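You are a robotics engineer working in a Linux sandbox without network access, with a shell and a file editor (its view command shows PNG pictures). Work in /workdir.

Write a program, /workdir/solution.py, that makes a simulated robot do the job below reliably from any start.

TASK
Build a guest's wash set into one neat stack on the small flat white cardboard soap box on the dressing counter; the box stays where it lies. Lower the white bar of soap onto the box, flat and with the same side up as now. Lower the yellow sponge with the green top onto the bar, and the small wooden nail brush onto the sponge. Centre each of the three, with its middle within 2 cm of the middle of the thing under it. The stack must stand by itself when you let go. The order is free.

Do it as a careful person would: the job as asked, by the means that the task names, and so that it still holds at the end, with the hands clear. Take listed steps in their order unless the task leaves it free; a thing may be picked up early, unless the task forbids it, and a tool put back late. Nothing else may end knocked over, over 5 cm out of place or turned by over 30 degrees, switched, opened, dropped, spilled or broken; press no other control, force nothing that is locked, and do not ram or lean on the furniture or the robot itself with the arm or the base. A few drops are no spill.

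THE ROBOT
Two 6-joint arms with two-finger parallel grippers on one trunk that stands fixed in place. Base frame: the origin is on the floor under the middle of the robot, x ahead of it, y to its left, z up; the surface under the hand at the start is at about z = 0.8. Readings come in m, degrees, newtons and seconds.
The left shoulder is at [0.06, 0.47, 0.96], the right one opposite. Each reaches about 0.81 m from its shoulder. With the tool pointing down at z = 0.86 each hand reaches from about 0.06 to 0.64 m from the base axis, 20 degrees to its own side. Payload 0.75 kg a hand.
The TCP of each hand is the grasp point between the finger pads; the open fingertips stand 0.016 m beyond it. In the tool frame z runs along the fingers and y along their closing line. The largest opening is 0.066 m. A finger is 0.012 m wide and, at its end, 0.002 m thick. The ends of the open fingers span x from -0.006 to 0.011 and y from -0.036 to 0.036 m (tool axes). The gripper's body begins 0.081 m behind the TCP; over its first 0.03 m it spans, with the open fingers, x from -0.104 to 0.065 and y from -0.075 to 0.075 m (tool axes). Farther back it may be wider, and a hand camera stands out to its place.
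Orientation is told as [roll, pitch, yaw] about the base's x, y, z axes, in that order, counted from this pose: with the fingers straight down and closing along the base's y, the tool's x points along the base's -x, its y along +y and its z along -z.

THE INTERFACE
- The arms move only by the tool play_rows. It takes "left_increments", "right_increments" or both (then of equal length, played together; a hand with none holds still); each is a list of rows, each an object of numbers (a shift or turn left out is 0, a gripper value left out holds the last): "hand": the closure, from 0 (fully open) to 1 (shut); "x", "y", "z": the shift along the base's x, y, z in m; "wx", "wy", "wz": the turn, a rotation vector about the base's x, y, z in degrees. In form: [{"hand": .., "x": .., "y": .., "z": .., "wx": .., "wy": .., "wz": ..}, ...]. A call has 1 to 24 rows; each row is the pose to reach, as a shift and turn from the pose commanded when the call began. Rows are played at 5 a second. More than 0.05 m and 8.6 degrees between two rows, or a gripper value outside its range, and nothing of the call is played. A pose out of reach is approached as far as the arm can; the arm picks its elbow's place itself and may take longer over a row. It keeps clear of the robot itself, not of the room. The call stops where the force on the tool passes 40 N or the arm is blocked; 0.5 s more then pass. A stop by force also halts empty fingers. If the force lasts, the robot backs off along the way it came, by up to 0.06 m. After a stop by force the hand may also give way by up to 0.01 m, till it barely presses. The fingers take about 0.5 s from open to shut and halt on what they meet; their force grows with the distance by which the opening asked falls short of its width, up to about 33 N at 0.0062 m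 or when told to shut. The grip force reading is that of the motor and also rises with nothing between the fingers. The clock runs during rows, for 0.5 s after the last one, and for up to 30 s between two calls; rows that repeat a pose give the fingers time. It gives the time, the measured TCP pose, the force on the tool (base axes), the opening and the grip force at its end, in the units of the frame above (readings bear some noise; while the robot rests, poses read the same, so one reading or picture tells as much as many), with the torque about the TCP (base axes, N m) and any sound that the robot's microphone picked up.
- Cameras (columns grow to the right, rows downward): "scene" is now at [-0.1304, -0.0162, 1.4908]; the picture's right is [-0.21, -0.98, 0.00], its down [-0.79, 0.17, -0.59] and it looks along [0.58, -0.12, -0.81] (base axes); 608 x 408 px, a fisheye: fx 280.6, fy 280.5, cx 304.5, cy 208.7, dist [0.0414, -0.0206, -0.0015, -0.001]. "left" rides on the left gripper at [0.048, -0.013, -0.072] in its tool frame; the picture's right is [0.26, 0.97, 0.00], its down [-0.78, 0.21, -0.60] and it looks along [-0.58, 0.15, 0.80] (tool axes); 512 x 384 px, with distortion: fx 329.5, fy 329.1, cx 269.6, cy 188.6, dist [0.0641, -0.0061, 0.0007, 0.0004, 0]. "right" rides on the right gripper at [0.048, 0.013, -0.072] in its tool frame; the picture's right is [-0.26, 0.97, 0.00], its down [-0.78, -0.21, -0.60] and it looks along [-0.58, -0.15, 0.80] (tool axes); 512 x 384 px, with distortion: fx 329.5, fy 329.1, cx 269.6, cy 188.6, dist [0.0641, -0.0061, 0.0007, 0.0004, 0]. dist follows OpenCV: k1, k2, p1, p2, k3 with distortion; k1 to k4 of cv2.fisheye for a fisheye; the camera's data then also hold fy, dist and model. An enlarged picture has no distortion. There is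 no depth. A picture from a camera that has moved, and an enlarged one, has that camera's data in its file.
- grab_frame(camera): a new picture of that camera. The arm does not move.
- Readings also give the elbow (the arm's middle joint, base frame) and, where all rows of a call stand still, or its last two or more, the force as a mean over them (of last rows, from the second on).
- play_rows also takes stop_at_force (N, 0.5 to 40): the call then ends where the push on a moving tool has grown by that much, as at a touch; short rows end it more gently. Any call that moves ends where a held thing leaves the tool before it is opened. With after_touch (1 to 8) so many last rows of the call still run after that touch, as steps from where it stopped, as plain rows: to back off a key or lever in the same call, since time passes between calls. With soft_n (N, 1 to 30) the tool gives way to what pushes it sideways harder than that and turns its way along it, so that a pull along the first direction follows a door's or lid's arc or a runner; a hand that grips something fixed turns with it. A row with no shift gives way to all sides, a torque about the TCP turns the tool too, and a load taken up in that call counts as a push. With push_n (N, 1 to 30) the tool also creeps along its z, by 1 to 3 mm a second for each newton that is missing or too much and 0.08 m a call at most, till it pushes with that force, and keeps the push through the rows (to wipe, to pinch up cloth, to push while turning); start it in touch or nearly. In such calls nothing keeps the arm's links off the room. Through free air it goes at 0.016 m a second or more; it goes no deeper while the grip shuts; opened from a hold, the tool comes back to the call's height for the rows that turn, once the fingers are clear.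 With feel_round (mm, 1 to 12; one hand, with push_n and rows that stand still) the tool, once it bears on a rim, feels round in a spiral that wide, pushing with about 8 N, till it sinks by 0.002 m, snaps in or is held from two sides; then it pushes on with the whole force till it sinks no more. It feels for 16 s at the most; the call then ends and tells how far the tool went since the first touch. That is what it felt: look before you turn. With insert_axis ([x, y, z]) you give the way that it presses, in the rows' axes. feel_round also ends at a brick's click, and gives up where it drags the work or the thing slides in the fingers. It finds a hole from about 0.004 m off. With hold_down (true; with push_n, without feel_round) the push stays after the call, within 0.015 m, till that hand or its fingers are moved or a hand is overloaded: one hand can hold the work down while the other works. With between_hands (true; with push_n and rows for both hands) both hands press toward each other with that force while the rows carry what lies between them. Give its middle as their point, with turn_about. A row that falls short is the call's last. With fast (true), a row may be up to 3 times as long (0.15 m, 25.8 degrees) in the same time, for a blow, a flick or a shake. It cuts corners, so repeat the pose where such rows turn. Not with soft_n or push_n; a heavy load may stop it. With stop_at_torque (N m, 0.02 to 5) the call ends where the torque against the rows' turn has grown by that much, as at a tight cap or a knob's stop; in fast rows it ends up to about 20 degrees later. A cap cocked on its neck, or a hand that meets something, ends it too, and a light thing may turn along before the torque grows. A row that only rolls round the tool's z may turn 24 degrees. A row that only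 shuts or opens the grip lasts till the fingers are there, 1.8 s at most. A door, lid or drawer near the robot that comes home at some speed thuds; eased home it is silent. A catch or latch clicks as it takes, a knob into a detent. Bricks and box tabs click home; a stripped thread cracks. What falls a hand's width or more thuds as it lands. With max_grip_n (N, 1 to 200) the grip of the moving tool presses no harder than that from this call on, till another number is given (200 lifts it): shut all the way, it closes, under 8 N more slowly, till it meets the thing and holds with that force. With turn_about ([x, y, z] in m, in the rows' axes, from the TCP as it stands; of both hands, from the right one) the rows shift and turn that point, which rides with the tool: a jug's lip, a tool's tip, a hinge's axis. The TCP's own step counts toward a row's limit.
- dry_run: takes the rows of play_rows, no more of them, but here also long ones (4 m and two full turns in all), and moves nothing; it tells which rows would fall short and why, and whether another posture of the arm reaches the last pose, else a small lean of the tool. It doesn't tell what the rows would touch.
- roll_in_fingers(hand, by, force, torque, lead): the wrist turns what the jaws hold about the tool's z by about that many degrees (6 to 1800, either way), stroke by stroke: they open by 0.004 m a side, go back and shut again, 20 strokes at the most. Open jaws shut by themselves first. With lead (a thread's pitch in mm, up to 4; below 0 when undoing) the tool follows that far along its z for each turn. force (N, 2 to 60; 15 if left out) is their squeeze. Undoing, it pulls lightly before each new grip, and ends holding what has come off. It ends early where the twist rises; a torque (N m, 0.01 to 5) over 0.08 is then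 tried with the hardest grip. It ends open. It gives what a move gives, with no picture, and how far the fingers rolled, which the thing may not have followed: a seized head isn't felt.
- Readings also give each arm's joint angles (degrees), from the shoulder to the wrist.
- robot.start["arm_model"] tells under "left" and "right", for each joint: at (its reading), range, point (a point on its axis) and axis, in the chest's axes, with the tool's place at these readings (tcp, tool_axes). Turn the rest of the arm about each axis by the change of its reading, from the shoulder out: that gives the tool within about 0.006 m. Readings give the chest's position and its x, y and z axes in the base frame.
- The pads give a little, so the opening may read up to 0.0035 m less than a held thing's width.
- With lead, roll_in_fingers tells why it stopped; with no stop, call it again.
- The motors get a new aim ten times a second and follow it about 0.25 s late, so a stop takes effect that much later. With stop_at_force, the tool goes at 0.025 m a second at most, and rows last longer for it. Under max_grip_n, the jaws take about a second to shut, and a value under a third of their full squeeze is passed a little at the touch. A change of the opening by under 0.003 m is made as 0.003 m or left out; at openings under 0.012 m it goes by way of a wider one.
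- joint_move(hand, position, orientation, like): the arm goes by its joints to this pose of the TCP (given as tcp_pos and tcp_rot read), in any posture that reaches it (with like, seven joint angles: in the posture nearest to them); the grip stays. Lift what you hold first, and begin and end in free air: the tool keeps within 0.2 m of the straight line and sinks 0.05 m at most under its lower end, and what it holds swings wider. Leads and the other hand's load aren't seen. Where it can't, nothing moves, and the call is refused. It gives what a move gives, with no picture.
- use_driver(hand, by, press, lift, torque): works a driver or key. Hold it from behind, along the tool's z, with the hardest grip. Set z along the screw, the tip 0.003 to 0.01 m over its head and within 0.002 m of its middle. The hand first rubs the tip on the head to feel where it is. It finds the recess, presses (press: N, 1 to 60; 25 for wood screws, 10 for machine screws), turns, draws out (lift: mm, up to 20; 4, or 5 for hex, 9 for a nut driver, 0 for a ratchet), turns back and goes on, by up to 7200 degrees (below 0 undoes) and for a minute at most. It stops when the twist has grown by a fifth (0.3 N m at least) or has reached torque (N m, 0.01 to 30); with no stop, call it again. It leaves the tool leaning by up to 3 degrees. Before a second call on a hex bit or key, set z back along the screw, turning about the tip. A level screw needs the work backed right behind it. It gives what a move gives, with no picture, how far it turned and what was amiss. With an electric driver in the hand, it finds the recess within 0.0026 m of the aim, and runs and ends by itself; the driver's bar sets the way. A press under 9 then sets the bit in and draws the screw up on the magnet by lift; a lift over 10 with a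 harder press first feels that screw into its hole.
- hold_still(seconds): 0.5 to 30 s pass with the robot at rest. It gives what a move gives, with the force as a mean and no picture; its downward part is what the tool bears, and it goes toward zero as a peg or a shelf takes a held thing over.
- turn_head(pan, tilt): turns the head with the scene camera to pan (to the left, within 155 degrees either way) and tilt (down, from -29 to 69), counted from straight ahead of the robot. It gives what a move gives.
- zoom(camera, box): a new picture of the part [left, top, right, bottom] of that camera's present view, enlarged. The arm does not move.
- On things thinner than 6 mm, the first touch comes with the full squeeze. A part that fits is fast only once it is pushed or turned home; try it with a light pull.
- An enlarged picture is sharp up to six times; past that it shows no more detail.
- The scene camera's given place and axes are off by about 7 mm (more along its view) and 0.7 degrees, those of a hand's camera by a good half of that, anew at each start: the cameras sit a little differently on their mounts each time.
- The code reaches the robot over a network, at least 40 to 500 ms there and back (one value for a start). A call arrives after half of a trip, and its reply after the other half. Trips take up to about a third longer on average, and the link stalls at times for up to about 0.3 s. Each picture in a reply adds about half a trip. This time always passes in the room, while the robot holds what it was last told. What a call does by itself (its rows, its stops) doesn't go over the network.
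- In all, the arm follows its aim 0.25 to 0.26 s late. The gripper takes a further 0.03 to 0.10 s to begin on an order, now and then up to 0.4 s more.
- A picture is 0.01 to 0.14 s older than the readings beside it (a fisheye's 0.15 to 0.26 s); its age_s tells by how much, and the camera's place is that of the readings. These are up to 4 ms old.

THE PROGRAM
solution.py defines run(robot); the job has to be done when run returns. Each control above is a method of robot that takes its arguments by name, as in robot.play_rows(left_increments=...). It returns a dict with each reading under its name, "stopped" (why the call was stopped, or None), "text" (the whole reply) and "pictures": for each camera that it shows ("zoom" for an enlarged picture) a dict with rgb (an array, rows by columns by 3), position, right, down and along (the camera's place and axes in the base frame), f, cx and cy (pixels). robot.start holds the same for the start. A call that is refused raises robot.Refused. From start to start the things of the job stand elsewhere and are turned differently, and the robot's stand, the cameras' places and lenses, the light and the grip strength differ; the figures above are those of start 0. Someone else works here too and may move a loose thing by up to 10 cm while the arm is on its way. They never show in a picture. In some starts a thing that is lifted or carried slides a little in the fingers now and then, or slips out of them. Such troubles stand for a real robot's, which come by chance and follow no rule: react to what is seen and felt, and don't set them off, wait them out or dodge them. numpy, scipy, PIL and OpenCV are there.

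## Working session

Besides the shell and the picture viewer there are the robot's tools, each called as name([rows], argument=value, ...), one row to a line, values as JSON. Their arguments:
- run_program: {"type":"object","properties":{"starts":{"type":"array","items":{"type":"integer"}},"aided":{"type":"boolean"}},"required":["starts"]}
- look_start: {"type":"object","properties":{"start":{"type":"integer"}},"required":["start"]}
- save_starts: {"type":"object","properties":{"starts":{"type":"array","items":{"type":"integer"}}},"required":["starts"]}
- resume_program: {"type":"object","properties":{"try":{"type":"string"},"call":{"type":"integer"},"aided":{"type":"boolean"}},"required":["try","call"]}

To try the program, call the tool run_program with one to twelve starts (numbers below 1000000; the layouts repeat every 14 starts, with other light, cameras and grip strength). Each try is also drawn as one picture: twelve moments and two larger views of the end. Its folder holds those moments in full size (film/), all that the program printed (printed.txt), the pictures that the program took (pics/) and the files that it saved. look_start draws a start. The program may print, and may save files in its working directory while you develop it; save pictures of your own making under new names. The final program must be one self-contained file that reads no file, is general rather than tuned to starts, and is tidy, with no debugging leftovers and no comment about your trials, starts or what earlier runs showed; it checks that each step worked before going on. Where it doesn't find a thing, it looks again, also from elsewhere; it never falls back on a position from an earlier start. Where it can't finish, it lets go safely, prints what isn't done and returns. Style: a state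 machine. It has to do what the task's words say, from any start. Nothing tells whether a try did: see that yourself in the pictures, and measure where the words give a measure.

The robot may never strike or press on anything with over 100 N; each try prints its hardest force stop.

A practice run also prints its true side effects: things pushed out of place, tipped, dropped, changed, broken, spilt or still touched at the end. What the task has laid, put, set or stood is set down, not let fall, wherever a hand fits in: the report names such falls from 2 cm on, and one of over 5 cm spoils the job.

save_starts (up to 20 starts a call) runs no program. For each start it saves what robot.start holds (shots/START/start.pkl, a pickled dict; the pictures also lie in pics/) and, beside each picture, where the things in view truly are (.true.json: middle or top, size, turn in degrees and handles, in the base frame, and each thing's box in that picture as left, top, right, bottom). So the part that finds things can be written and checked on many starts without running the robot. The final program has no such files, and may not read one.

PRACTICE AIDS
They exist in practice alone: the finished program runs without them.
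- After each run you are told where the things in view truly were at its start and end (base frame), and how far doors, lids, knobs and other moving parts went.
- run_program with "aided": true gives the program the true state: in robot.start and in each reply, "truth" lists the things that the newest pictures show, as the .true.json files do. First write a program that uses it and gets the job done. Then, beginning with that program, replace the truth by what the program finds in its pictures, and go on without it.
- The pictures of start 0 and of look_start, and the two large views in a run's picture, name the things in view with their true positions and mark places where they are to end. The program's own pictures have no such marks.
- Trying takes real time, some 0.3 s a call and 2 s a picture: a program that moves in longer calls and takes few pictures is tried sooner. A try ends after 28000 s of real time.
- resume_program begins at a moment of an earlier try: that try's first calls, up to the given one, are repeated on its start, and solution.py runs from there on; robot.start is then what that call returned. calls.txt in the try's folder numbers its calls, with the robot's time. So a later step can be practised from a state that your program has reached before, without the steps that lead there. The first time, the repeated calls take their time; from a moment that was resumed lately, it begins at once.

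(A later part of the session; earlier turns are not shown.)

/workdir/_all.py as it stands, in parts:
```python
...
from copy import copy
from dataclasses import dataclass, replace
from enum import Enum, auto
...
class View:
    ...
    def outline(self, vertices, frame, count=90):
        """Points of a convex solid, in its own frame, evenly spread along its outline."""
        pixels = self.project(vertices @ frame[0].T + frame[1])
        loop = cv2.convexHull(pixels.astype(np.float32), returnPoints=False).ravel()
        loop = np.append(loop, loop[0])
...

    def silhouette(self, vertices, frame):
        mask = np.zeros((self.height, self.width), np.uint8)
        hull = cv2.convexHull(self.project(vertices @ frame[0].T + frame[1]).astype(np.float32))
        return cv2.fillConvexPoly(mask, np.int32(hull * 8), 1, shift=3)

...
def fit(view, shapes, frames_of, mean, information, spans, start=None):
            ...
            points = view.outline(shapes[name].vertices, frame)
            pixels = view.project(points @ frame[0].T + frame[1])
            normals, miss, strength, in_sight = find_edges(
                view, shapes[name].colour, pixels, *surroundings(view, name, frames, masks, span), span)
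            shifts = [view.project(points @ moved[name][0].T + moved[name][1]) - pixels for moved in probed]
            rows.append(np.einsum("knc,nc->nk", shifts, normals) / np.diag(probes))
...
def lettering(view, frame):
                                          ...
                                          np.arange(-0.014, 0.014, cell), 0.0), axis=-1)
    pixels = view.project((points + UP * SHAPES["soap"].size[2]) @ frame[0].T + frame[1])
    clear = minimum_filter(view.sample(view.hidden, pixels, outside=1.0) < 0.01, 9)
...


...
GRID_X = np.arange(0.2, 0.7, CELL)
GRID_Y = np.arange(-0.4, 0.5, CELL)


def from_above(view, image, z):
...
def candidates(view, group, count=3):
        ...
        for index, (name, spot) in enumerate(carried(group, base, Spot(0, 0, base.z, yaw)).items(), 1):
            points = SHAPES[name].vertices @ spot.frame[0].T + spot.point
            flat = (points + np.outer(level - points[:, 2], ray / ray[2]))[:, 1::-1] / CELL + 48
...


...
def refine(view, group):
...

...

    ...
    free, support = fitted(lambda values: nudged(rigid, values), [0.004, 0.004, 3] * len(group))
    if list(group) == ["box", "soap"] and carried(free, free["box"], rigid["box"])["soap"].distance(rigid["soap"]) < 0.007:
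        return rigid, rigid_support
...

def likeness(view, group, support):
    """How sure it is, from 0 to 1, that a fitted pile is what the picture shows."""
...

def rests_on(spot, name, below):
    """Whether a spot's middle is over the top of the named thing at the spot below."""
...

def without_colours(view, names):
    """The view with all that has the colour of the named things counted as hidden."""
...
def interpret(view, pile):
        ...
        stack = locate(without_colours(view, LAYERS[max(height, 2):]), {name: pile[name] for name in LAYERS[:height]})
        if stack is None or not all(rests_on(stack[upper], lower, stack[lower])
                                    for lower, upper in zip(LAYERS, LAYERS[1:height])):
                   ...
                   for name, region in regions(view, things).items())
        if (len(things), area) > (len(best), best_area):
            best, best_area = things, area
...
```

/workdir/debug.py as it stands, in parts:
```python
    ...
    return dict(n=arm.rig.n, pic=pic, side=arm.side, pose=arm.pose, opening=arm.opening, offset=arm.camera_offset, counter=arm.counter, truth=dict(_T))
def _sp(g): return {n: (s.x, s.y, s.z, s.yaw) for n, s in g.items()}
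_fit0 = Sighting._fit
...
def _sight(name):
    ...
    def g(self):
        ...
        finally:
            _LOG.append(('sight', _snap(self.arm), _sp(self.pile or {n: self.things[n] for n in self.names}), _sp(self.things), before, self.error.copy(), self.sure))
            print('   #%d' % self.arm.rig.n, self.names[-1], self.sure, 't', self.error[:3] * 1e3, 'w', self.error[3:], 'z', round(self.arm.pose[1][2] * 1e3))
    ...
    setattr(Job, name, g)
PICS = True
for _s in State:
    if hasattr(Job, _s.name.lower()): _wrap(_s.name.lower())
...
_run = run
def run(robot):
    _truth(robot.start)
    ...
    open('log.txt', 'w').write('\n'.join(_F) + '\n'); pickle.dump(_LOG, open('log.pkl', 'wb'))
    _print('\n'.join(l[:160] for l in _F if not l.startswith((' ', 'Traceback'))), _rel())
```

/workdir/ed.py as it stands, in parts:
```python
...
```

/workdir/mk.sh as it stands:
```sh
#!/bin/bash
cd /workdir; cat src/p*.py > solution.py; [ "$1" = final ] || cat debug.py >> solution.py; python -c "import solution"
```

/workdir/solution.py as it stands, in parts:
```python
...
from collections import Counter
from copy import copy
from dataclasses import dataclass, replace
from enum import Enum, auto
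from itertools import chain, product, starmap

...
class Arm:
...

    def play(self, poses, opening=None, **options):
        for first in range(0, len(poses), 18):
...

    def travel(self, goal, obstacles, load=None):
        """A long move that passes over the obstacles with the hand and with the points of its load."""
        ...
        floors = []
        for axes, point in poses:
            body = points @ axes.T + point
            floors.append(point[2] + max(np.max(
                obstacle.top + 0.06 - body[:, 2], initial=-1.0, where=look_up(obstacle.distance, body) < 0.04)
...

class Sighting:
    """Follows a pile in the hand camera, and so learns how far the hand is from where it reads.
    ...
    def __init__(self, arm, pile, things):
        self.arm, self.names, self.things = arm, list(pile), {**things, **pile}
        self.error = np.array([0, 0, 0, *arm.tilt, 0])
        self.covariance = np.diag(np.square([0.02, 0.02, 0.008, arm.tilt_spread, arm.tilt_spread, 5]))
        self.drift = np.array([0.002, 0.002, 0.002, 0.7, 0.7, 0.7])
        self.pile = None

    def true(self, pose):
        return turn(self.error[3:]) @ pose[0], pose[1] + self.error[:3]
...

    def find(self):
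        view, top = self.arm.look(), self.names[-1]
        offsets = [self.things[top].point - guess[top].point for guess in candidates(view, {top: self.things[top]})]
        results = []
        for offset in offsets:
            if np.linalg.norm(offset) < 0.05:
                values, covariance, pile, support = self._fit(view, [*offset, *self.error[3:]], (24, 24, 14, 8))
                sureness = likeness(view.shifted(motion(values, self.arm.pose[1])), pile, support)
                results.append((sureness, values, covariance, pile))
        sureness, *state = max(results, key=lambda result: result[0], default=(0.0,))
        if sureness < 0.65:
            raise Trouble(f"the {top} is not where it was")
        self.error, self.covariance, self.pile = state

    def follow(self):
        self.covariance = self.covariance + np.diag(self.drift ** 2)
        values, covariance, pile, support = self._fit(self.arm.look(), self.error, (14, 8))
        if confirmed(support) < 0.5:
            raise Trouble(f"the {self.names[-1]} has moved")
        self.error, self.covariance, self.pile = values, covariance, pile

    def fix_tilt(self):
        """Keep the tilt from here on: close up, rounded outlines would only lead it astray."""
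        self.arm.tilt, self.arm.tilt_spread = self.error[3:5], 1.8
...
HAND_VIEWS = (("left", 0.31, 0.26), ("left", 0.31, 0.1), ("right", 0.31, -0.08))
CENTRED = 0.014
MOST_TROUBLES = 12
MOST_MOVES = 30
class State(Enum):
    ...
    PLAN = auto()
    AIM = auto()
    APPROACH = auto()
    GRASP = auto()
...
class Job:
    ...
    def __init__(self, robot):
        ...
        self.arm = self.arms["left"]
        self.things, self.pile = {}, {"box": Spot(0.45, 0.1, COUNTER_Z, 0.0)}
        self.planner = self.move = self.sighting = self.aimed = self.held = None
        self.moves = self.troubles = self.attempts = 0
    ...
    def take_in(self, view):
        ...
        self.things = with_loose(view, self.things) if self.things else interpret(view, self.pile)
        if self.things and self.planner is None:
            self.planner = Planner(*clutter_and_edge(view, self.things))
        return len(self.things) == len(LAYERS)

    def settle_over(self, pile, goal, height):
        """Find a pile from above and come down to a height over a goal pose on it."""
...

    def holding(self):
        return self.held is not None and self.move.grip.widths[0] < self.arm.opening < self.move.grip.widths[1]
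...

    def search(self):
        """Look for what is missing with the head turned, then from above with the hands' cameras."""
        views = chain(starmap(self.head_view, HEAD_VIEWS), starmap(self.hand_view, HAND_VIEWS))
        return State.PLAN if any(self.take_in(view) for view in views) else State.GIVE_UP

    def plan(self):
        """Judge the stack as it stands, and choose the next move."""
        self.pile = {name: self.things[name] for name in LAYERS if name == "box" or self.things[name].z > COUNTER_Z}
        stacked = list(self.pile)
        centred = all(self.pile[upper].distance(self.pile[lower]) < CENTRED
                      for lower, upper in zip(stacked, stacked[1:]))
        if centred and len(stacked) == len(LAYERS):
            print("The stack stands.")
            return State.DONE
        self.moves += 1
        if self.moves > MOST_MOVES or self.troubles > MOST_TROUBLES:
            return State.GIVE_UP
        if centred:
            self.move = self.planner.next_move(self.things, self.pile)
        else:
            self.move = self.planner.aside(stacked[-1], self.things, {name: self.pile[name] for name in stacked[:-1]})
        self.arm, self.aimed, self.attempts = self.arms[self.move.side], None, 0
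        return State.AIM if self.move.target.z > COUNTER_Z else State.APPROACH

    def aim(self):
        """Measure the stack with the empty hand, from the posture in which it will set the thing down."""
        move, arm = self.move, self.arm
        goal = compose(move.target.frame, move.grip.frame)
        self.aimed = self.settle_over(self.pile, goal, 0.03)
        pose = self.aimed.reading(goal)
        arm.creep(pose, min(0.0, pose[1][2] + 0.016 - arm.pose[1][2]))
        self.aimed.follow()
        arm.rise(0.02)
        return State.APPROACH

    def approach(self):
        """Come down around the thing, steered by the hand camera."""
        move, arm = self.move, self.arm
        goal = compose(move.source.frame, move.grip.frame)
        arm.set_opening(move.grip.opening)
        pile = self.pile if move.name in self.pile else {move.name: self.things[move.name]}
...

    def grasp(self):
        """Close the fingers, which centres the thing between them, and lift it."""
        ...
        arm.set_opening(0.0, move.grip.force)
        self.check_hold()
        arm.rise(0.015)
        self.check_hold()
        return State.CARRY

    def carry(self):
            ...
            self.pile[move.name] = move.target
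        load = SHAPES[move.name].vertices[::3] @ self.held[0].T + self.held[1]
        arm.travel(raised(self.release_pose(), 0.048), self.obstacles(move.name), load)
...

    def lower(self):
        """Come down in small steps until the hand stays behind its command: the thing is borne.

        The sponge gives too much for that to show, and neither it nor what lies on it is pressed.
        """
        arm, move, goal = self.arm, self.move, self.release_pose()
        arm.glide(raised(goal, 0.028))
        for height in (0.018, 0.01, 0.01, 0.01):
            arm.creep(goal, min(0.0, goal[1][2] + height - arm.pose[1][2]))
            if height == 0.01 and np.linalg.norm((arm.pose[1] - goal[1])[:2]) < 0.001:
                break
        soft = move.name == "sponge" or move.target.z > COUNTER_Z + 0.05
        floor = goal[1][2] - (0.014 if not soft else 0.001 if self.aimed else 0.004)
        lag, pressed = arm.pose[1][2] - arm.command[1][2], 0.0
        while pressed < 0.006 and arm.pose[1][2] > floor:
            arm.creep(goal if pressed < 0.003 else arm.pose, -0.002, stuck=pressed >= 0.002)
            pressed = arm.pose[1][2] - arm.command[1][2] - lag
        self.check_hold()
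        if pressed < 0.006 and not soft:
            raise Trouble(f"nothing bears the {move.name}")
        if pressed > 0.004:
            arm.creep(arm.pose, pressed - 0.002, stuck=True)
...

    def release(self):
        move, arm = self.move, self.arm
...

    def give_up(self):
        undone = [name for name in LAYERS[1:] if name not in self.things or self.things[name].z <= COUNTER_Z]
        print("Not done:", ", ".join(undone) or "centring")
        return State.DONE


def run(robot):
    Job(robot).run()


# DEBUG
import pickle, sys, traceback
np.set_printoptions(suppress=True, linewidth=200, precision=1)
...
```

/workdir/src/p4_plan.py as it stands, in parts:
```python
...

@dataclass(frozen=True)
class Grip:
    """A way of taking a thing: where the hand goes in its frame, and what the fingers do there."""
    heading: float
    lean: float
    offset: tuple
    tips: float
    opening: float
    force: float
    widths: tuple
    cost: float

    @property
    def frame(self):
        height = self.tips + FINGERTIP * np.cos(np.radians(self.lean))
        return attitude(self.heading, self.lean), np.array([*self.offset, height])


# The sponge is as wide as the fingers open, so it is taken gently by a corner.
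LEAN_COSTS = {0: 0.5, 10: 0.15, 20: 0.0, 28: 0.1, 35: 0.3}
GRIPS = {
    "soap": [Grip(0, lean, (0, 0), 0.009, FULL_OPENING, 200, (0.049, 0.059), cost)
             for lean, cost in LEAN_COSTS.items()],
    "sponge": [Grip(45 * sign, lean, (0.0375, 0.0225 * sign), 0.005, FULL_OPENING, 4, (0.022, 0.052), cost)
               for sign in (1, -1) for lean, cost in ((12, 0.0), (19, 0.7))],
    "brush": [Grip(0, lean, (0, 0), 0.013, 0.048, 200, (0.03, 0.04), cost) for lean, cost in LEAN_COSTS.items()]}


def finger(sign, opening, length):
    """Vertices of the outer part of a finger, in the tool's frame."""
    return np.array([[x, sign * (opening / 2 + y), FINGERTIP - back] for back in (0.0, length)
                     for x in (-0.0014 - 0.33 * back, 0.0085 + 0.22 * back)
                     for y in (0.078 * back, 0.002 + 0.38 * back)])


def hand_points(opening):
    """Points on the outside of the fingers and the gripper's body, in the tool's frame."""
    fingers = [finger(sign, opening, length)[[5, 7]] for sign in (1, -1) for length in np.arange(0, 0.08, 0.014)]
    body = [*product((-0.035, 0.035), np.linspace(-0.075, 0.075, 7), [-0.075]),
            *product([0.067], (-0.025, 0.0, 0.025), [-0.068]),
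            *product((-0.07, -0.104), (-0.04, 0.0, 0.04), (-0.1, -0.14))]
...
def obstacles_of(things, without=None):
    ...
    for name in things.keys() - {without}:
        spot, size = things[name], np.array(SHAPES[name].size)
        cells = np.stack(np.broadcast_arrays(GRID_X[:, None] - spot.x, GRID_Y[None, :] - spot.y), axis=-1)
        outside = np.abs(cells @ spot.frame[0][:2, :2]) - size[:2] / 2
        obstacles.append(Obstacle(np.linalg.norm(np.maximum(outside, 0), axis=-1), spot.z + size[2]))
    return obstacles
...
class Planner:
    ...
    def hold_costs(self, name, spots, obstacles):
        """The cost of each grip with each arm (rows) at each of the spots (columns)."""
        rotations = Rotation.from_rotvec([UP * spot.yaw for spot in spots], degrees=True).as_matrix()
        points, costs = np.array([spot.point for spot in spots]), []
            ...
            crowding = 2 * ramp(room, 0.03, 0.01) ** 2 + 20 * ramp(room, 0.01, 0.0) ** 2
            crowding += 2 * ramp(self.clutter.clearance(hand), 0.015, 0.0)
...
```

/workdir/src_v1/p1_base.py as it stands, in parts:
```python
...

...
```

```bash
cd /workdir && cat > t_find.py <<'E'
from rp import *
import sys
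R={}
for r in sys.argv[1:]:
  for f in sorted(glob.glob(f'runs/{r}*/log.pkl')):
    for e in log(f):
        if e[0]=='sight' and e[4][3]=='find' and e[6]: R.setdefault('+'.join(k[:3] for k in e[2]),[]).append((max(e[6]),e[5][2]*1e3,np.hypot(*e[5][3:5]),np.hypot(*e[5][:2])*1e3))
for k,v in R.items(): v=np.array(v); print(k,len(v),'conf',np.sort(v[:,0])[:4],'z',v[:,1].min().round(),v[:,1].max().round(),'tilt',np.sort(v[:,2])[-3:],'xy',np.sort(v[:,3])[-3:])
E
python t_find.py 016 017_start32 017_start3[4-9]
python - <<'E'
from ed import *
# geometry
block(1,'@dataclass(frozen=True)\nclass Spot:',None,'''@dataclass(frozen=True)
class Spot:
    """Where a thing lies: the middle of its underside, its heading and its tilts about x and y."""
    x: float
    y: float
    z: float
    yaw: float
    tilt_x: float = 0.0
    tilt_y: float = 0.0

    @property
    def point(self):
        return np.array([self.x, self.y, self.z])

    @property
    def frame(self):
        return turn([self.tilt_x, self.tilt_y, 0]) @ turn(UP * self.yaw), self.point

    def moved(self, dx, dy, dyaw=0.0):
        return replace(self, x=self.x + dx, y=self.y + dy, yaw=wrap(self.yaw + dyaw))

    def distance(self, other):
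        return float(np.hypot(self.x - other.x, self.y - other.y))


def footprint(name, inset=0.0):
    """Points spread over a thing's underside, in its frame."""
    length, width = np.array(SHAPES[name].size[:2]) / 2 - inset
    return np.array(list(product(np.linspace(-length, length, 5), (-width, 0.0, width), [0.0])))


def placed(points, frame):
    return points @ frame[0].T + frame[1]


def over(points, name, spot):
    """Whether any of the points is over the named thing at a spot."""
    local = placed(np.atleast_2d(points), inverse(spot.frame))
    return bool(np.all(np.abs(local[:, :2]) < np.array(SHAPES[name].size[:2]) / 2, axis=1).any())
''')
sub(2,'self.project(vertices @ frame[0].T + frame[1])\n        loop','self.project(placed(vertices, frame))\n        loop')
sub(2,'self.project(vertices @ frame[0].T + frame[1]).astype','self.project(placed(vertices, frame)).astype')
sub(2,'view.project(points @ frame[0].T + frame[1])','view.project(placed(points, frame))')
sub(2,'view.project(points @ moved[name][0].T + moved[name][1])','view.project(placed(points, moved[name]))')
sub(2,'view.project((points + UP * SHAPES["soap"].size[2]) @ frame[0].T + frame[1])','view.project(placed(points + UP * SHAPES["soap"].size[2], frame))')
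sub(2,'''@dataclass(frozen=True)
class Support:''','''def rocked(view, spot):
    """The soap's spot, tilted about its middle as its lettering shows; its outline tells too little."""
    offset, half = lettering(view, spot.frame), SHAPES["soap"].size[2] / 2
    if offset is None or np.linalg.norm(offset * [0.5, 1, 0]) < 0.0016:
        return spot
    top = spot.frame[0] @ (offset + UP * half)
    top /= np.linalg.norm(top)
    tilt = np.degrees(np.cross(UP, top) / np.sinc(np.arccos(top[2]) / np.pi))
    return Spot(*(placed(UP * half, spot.frame) - top * half), spot.yaw, *tilt[:2])


@dataclass(frozen=True)
class Support:''')
# survey
sub(3,'SHAPES[name].vertices @ spot.frame[0].T + spot.point','placed(SHAPES[name].vertices, spot.frame)')
block(3,'    if list(group) == ["box", "soap"]','def likeness','''    if list(group) == ["box", "soap"]:
        if carried(free, free["box"], rigid["box"])["soap"].distance(rigid["soap"]) < 0.007:
            return rigid, rigid_support
    return free, support


''')
block(3,'def rests_on','def without_colours','''def without_things(view, things):
    """The view with the known things counted as hidden."""
    view = copy(view)
    view.hidden = view.hidden | np.any(list(regions(view, things).values()), axis=0)
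    return view


def with_loose(view, things):
    """Known things, together with those of the rest that lie flat on the counter beside them."""
    things = dict(things)
    for name in LAYERS:
        loose = None if name in things else locate(without_things(view, things), {name: ANYWHERE})
        if loose:
            core = placed(footprint(name, 0.008), loose[name].frame)
            if not any(over(core, other, spot) for other, spot in things.items() if spot.z == COUNTER_Z):
                things.update(loose)
    return things


def glimpse(view, name, near):
    """Roughly where a thing is, by the patch of its colour nearest to a spot; None if there is none."""
    patches = [guess[name] for guess in candidates(view, {name: replace(ANYWHERE, z=near.z)})]
    return min((patch for patch in patches if patch.distance(near) < 0.25), key=near.distance, default=None)


def locate_askew(view, name, near):
    """Find a thing close up that may lean on another or lie on it; None where nothing fits."""
    patch = glimpse(view, name, replace(near, z=COUNTER_Z + 0.015))
    if patch is None:
        return None
    information = np.diag(np.power([0.02, 0.02, 0.02, 20, 15, 15], -2.0))
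    best, best_likeness = None, 0.65
    for tilt in ((0, 0), (25, 0), (-25, 0), (0, 25), (0, -25)):
        spot = Spot(*patch.point, patch.yaw, *(turn(UP * patch.yaw)[:2, :2] @ tilt))
        for spans in ((24, 24, 14, 8), (8, 5, 3, 3)):
            values, _, support = fit(view, SHAPES, lambda trial: {name: Spot(*trial).frame},
                                     np.array(astuple(spot)), information, spans)
            spot = rocked(view, Spot(*values)) if name == "soap" else Spot(*values)
        if likeness(view, {name: spot}, support) > best_likeness:
            best, best_likeness = spot, likeness(view, {name: spot}, support)
    return best


''')
sub(3,'rests_on(stack[upper], lower, stack[lower])','over(stack[upper].point, lower, stack[lower])')
sub(3,'if (len(things), area) > (len(best), best_area):','if (len(things), area) > (len(best), 1.01 * best_area):')
sub(3,'GRID_Y = np.arange(-0.4, 0.5, CELL)\n','GRID_Y = np.arange(-0.4, 0.5, CELL)\nANYWHERE = Spot(0.45, 0.0, COUNTER_Z, 0.0)\n')
sub(1,'import dataclass, replace','import astuple, dataclass, replace')
# planning
sub(4,'''(0.0375, 0.0225 * sign), 0.005, FULL_OPENING, 4, (0.022, 0.052), cost)
               for sign in (1, -1) for lean, cost in ((12, 0.0), (19, 0.7))],''','''(0.0375, 0.0225 * sign), 0.014, FULL_OPENING, 4, (0.028, 0.05), cost)
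               for sign in (1, -1) for lean, cost in ((13, 0.0), (18, 1.0))],''')
sub(4,'''        spot, size = things[name], np.array(SHAPES[name].size)
''','''        spot, shape = things[name], SHAPES[name]
''')
sub(4,'''- size[:2] / 2
        obstacles.append(Obstacle(np.linalg.norm(np.maximum(outside, 0), axis=-1), spot.z + size[2]))''','''- np.array(shape.size[:2]) / 2
        top = placed(shape.vertices, spot.frame)[:, 2].max()
        obstacles.append(Obstacle(np.linalg.norm(np.maximum(outside, 0), axis=-1), top))''')
sub(4,'rotations = Rotation.from_rotvec([UP * spot.yaw for spot in spots], degrees=True).as_matrix()','rotations = np.array([spot.frame[0] for spot in spots])')
sub(4,'''            crowding += 2 * ramp(self.clutter.clearance(hand), 0.015, 0.0)
''','''            crowding += 2 * ramp(self.clutter.clearance(hand), 0.015, 0.0)
            crowding += 20 * ramp(np.degrees(np.arccos(-axes[:, 2, 2])), 36, 60) ** 2
''')
block(4,'        length, width, _ = SHAPES[name].size','        costs = 2 * ramp(room, 0.045','''        underside = footprint(name)
        room = look_up(free, np.array([placed(underside, spot.frame) for spot in spots])).min(axis=1)
''')
E
grep -n "Rotation" src/p4_plan.py
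```

```text
box 14 conf [0.97 0.98 0.98 0.98] z -4.0 7.0 tilt [4.51 4.91 5.74] xy [14.15 18.98 21.14]
soa 22 conf [0.98 0.99 0.99 0.99] z -9.0 1.0 tilt [4.86 5.87 6.  ] xy [22.08 23.48 34.06]
box+soa 28 conf [0.59 0.61 0.62 0.64] z -9.0 2.0 tilt [4.98 5.13 5.37] xy [16.8  20.92 23.05]
spo 28 conf [0.13 0.16 0.16 0.16] z -6.0 9.0 tilt [4.63 4.78 5.58] xy [13.76 14.01 18.45]
box+soa+spo 13 conf [0.64 0.9  0.9  0.92] z -3.0 10.0 tilt [4.88 4.98 6.12] xy [14.01 16.09 16.88]
bru 20 conf [1. 1. 1. 1.] z -4.0 4.0 tilt [5.16 5.76 6.87] xy [17.88 18.42 25.07]
box+soa+spo+bru 1 conf [0.99] z -1.0 -1.0 tilt [4.15] xy [10.87]
```

```bash
cd /workdir && python - <<'E'
from ed import *
sub(5,'''    def travel(self, goal''','''    def sink(self, goal, floor):
        """Come down over a goal in small steps; true if the hand is held up before it gets to the floor."""
        heights = [self.pose[1][2]]
        while heights[-1] > floor:
            stalled = len(heights) > 1 and heights[-2] - heights[-1] < 0.0007
            self.creep(self.pose if stalled else goal, -0.002, stuck=stalled)
            heights.append(self.pose[1][2])
            if len(heights) > 4 and heights[-5] - heights[-1] < 0.002:
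                self.creep(self.pose, 0.005, stuck=True)
                return True
        return False

    def travel(self, goal''')
sub(5,'''        for axes, point in poses:
            body = points @ axes.T + point
            floors.append(point[2] + max(''','''        for pose in poses:
            body = placed(points, pose)
            floors.append(pose[1][2] + max(''')
sub(5,'''        self.pile = None

    def true''','''        self.view = None

    def true''')
block(5,'    def find(self):','    def fix_tilt','''    def find(self):
        view, top = self.arm.look(), self.names[-1]
        offsets = [self.things[top].point - guess[top].point for guess in candidates(view, {top: self.things[top]})]
        results = []
        for offset in offsets:
            if np.linalg.norm(offset) < 0.05:
                error, covariance, pile, support = self._fit(view, [*offset, *self.error[3:]], (24, 24, 14, 8))
                if abs(error[2]) < 0.018 and np.hypot(*error[3:5]) < 10:
                    results.append((likeness(corrected(view, self.arm.pose, error), pile, support), error, covariance))
        sureness, *state = max(results, key=lambda result: result[0], default=(0.0,))
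        if sureness < 0.65:
            raise Trouble(f"the {top} is not where it was")
        self.error, self.covariance = state

    def follow(self):
        self.covariance = self.covariance + np.diag(self.drift ** 2)
        view = self.arm.look()
        error, covariance, _, support = self._fit(view, self.error, (14, 8))
        if confirmed(support) < 0.5:
            raise Trouble(f"the {self.names[-1]} has moved")
        self.error, self.covariance, self.view = error, covariance, corrected(view, self.arm.pose, error)

''')
sub(5,'''class Sighting:''','''def corrected(view, pose, error):
    """A hand camera's view from where it truly is, given the error of the hand's pose."""
    return view.shifted(motion(error, pose[1]))


class Sighting:''')
sub(5,'self.error = np.array([0, 0, 0, *arm.tilt, 0])','self.error = arm.usual_error')
sub(5,'''    def play(self, poses''','''    @property
    def usual_error(self):
        """What is known beforehand of the error of the hand's pose: its tilt as last measured."""
        return np.array([0, 0, 0, *self.tilt, 0])

    def play(self, poses''')
# job
sub(6,'CENTRED = 0.014\n','CENTRED = 0.016\nDOUBTFUL = 2\n')
sub(6,'    AIM = auto()\n','    EXAMINE = auto()\n    AIM = auto()\n')
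sub(6,'''        self.things, self.pile = {}, {"box": Spot(0.45, 0.1, COUNTER_Z, 0.0)}
''','''        self.things, self.pile, self.last_seen, self.doubts = {}, {"box": ANYWHERE}, {}, Counter()
''')
sub(6,'''        if self.things and self.planner is None:
''','''        self.last_seen.update(self.things)
        if self.things and self.planner is None:
''')
block(6,'    def settle_over','    def holding','''    def glimpse_rest(self, view):
        """Take patches of colour for the things that do not lie flat; true if each has one."""
        things = self.things or with_loose(view, {"box": self.last_seen["box"]})
        patches = {name: glimpse(without_things(view, things), name,
                                 replace(self.last_seen.get(name, things["box"]), z=COUNTER_Z))
                   for name in LAYERS if name not in things}
        if any(patch is None or self.doubts[name] > 2 * DOUBTFUL for name, patch in patches.items()):
            return False
        self.things = {**things, **patches}
        self.doubts |= Counter(dict.fromkeys(patches, DOUBTFUL))
        return True

    def choose(self, move):
        self.move, self.arm, self.aimed, self.attempts = move, self.arms[move.side], None, 0

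    def aside(self, name):
        return self.planner.aside(name, self.things, {
            layer: spot for layer, spot in self.pile.items() if LAYERS.index(layer) < LAYERS.index(name)})

    def settle_over(self, pile, goal, height):
        """Find a pile from above and come down to a height over a goal pose on it."""
        arm, top = self.arm, list(pile.values())[-1]
        sighting = Sighting(arm, pile, self.things if top.is_flat else {})
        high, low = (top.lifted(goal, level) for level in (height + 0.035, height))
        arm.travel(peeking(high, top.point + UP * 0.02), self.obstacles())
        sighting.find()
        for pose in (high, low):
            arm.glide(sighting.reading(peeking(pose, top.point + UP * 0.02)))
            sighting.follow()
        sighting.fix_tilt()
        arm.glide(sighting.reading(low))
        sighting.follow()
        return sighting

''')
block(6,'    def search(self):','    def grasp(self):','''    def search(self):
        """Look for what is missing with the head turned, then by colour, then with the hands' cameras."""
        found = (any(map(self.take_in, starmap(self.head_view, HEAD_VIEWS)))
                 or self.last_seen and self.glimpse_rest(self.head_view(*HEAD_VIEWS[0]))
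                 or any(map(self.take_in, starmap(self.hand_view, HAND_VIEWS))))
        return State.PLAN if found else State.GIVE_UP

    def plan(self):
        """Judge the stack as it stands, and choose the next move."""
        self.pile = {name: self.things[name] for name in LAYERS if name == "box" or self.things[name].z > COUNTER_Z}
        stacked = list(self.pile)
        centred = all(self.pile[upper].distance(self.pile[lower]) < CENTRED
                      for lower, upper in zip(stacked, stacked[1:]))
        if centred and len(stacked) == len(LAYERS):
            print("The stack stands.")
            return State.DONE
        self.moves += 1
        if self.moves > MOST_MOVES or self.troubles > MOST_TROUBLES:
            return State.GIVE_UP
        doubtful = [name for name in LAYERS[:0:-1] if self.doubts[name] >= DOUBTFUL and name not in stacked[:-1]]
        if doubtful:
            self.choose(self.aside(min(doubtful, key=self.doubts.get)))
            return State.EXAMINE
        self.choose(self.planner.next_move(self.things, self.pile) if centred else self.aside(stacked[-1]))
        return State.AIM if self.move.target.z > COUNTER_Z else State.APPROACH

    def examine(self):
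        """Measure from above how a doubtful thing lies, so that it can be laid flat on the counter."""
        name, arm, source = self.move.name, self.arm, self.move.source
        self.doubts[name] += 1
        above = attitude(angles_of(compose(source.frame, self.move.grip.frame)[0])[0], 10), source.point + UP * 0.14
        arm.travel(peeking(above, source.point), self.obstacles())
        spot = locate_askew(corrected(arm.look(), arm.pose, arm.usual_error), name, source)
        if spot is None:
            raise Trouble(f"the {name} is not where it was")
        self.pile.pop(name, None)
        self.things[name] = self.last_seen[name] = spot
        self.choose(self.aside(name))
        if self.arm is not arm:
            arm.park(self.obstacles())
        return State.APPROACH

    def aim(self):
        """Measure the stack with the empty hand, from the posture in which it will set the thing down."""
        move, arm, top = self.move, self.arm, list(self.pile)[-1]
        goal = compose(move.target.frame, move.grip.frame)
        self.doubts[top] += 1
        self.aimed = self.settle_over(self.pile, goal, 0.03)
        pose = self.aimed.reading(goal)
        arm.creep(pose, min(0.0, pose[1][2] + 0.016 - arm.pose[1][2]))
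        self.aimed.follow()
        self.doubts[top] = 0
        arm.rise(0.02)
        return State.APPROACH

    def approach(self):
        """Come down around the thing, steered by the hand camera."""
        move, arm = self.move, self.arm
        goal = compose(move.source.frame, move.grip.frame)
        self.doubts[move.name] += 1
        arm.set_opening(move.grip.opening)
        pile = {**self.pile, move.name: move.source} if move.name in self.pile else {move.name: move.source}
        self.sighting = sighting = self.settle_over(pile, goal, 0.05)
        if move.name == "soap":
            self.move = replace(move, source=rocked(sighting.view, move.source))
        for height in (0.038, 0.028, 0.017, 0.007, 0.0):
            mark = move.source.lifted(goal, height)
            for _ in range(5):
                pose = sighting.reading(mark)
                arm.creep(pose, min(0.0, pose[1][2] - arm.pose[1][2]))
                sighting.follow()
                along, across, above = (sighting.true(arm.pose)[1] - mark[1]) @ turn(UP * angles_of(goal[0])[0])
                if abs(across) < 0.002 and abs(along) < 0.003 and above < 0.003:
                    break
            else:
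                raise Trouble(f"the hand does not settle over the {move.name}")
        return State.GRASP

''')
sub(6,'''        self.check_hold()
        return State.CARRY

    def carry''','''        self.check_hold()
        self.doubts[move.name] = 0
        return State.CARRY

    def carry''')
sub(6,'load = SHAPES[move.name].vertices[::3] @ self.held[0].T + self.held[1]','load = placed(SHAPES[move.name].vertices[::3], self.held)')
block(6,'    def lower(self):','    def release(self)','''    def lower(self):
        """Line up high enough to allow for a slide in the fingers, then come down until the thing is borne.

        The sponge gives too much for that to show, and neither it nor what lies on it is pressed.
        """
        arm, move, goal = self.arm, self.move, self.release_pose()
        arm.rise(goal[1][2] + 0.03 - arm.pose[1][2])
        arm.glide(raised(goal, 0.04))
        for _ in range(6):
            arm.creep(goal, min(0.0, goal[1][2] + 0.022 - arm.pose[1][2]))
            miss = arm.pose[1] - goal[1]
            if np.hypot(*miss[:2]) < 0.0015 and miss[2] < 0.026:
                break
        soft = move.name == "sponge" or move.target.z > COUNTER_Z + 0.05
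        borne = arm.sink(goal, goal[1][2] - (0.02 if not soft else 0.001 if self.aimed else 0.004))
        self.check_hold()
        if not (borne or soft):
            raise Trouble(f"nothing bears the {move.name}")
        return State.RELEASE

''')
block(6,'    def give_up','def run(robot)','''    def give_up(self):
        """Set down what is still held right where it is, and tell what is not done."""
        with suppress(Trouble):
            if self.holding():
                self.arm.sink(self.arm.pose, COUNTER_Z)
                self.release()
        undone = [name for name in LAYERS[1:] if name not in self.things or self.things[name].z <= COUNTER_Z]
        print("Not done:", ", ".join(undone) or "centring")
        return State.DONE


''')
sub(1,'from copy import copy\n','from contextlib import suppress\nfrom copy import copy\n')
sub(1,'from itertools import chain, product','from itertools import product')
sub(1,'''    def moved(self''','''    @property
    def is_flat(self):
        return self.tilt_x == self.tilt_y == 0

    def lifted(self, pose, height):
        """A pose, moved away from the thing's top."""
        return pose[0], pose[1] + self.frame[0][:, 2] * height

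    def moved(self''')
sub(1,'class Spot:\n    """Where a thing lies:','class Spot:\n    """Where a thing lies:')
s=open('debug.py').read()
s=s.replace("{n: (s.x, s.y, s.z, s.yaw) for n, s in g.items()}","{n: astuple(s) for n, s in g.items()}").replace("_sp(self.pile or {n: self.things[n] for n in self.names})","_sp(self.last[2] if self.sure else {n: self.things[n] for n in self.names})")
s=s.replace("PICS = True\n",'''PICS = False
_askew = locate_askew
def locate_askew(view, name, near):
    r = _askew(view, name, near); pic = dict(view.picture); pic['rgb'] = cv2.imencode('.png', pic['rgb'])[1]
    _LOG.append(('askew', pic, view.position, view.axes, view.hidden, view.counter, name, astuple(near), r and astuple(r), dict(_T)))
    print(' ASKEW', name, r and np.array(astuple(r)) * [1e3, 1e3, 1e3, 1, 1, 1], '| true', _tt())
    return r
_glimpse = Job.glimpse_rest
def _gl(self, view):
    r = _glimpse(self, view); print(' GLIMPSE', r, dict(self.doubts), {n: (round(s.x * 1e3), round(s.y * 1e3), round(s.yaw)) for n, s in self.things.items()}); return r
Job.glimpse_rest = _gl
INJECT = 0
_rng, _drops = [], []
_carry = Job.carry
def _carry1(self):
    if not _rng: _rng.append(np.random.default_rng(int(abs(self.rig.robot.start['left_tcp_pos'][0]) * 1e4 + abs(self.rig.robot.start['right_tcp_pos'][1]) * 1e7) + INJECT))
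    if INJECT and self.move.name not in _drops and self.move.target.z > COUNTER_Z and _rng[0].random() < 0.75:
        _drops.append(self.move.name); arm = self.arm
        def play(poses, opening=None, **o):
            del arm.play
            d = np.array([np.linalg.norm((compose(p, self.held)[1] - self.move.target.point)[:2]) for p in poses])
            k = int(np.argmin(np.abs(d - _rng[0].uniform(0.025, 0.09)))); arm.play(poses[:k + 1] + [poses[k]])
            arm.set_opening(FULL_OPENING); arm.look(); print(f'!! dropped {self.move.name} at {d[k] * 1e3:.0f}', _tt()); raise Trouble('injected')
        arm.play = play
    return _carry(self)
Job.carry = _carry1
''')
s=s.replace("_print('\\n'.join(l[:160] for l in _F if not l.startswith((' ', 'Traceback'))), _rel())","_print('; '.join(l[:46] for l in _F if not l.startswith((' ', 'Traceback')) and 'injected' not in l), _rel())")
open('debug.py','w').write(s)
E
./mk.sh; echo "INJECT = 1" >> solution.py; python t_33.py | tail -1 >/dev/null; python - <<'E'
import sys; sys.path.insert(0,'/workdir')
from rp import *
e=[e for e in log('017_start33') if e[0]=='survey'][2]
print(interpret(View(unpic(e[1])),spots(e[2])))
E
python t_plan.py 2>&1 | tail -3 | cut -c1-200
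```

```text
{'box': Spot(x=np.float64(0.5163794018239398), y=np.float64(0.14885685341076796), z=np.float64(0.8), yaw=np.float64(102.0758898691347), tilt_x=0.0, tilt_y=0.0), 'soap': Spot(x=np.float64(0.5163794018239398), y=np.float64(0.14885685341076796), z=np.float64(0.8340000000000001), yaw=np.float64(102.0758898691347), tilt_x=0.0, tilt_y=0.0), 'sponge': Spot(x=np.float64(0.3739274512295119), y=np.float64(0.10030841186994562), z=np.float64(0.8), yaw=np.float64(0.46006272561388073), tilt_x=0.0, tilt_y=0.0), 'brush': Spot(x=np.float64(0.3819780444711959), y=np.float64(0.02789172444683175), z=np.float64(0.8), yaw=np.float64(-0.14299559002051865), tilt_x=0.0, tilt_y=0.0)}
5: [soa r20 0.6/0.0 0.54/0.47 (0.37,-0.07)] [soa l28 0.1/2.1 0.56/0.52 s0] [spo l13 0.6/0.0 0.52/0.38 (0.39,0.20)] [spo l13 0.0/2.7 0.44/0.59 s0] [bru l20 0.0/1.6 0.53/0.56 s0] 3.1
6: [soa r28 0.2/0.9 0.47/0.57 (0.48,-0.01)] [soa l28 1.5/2.3 0.58/0.52 s0] [spo l13 0.0/1.5 0.46/0.58 s-10] [bru l28 2.2/1.7 0.57/0.53 s0] 2.1
7: [soa l28 1.1/3.9 0.58/0.44 s0] [spo l13 2.0/0.6 0.49/0.51 s0] [bru l20 2.0/1.5 0.49/0.49 s0] 1.5
```

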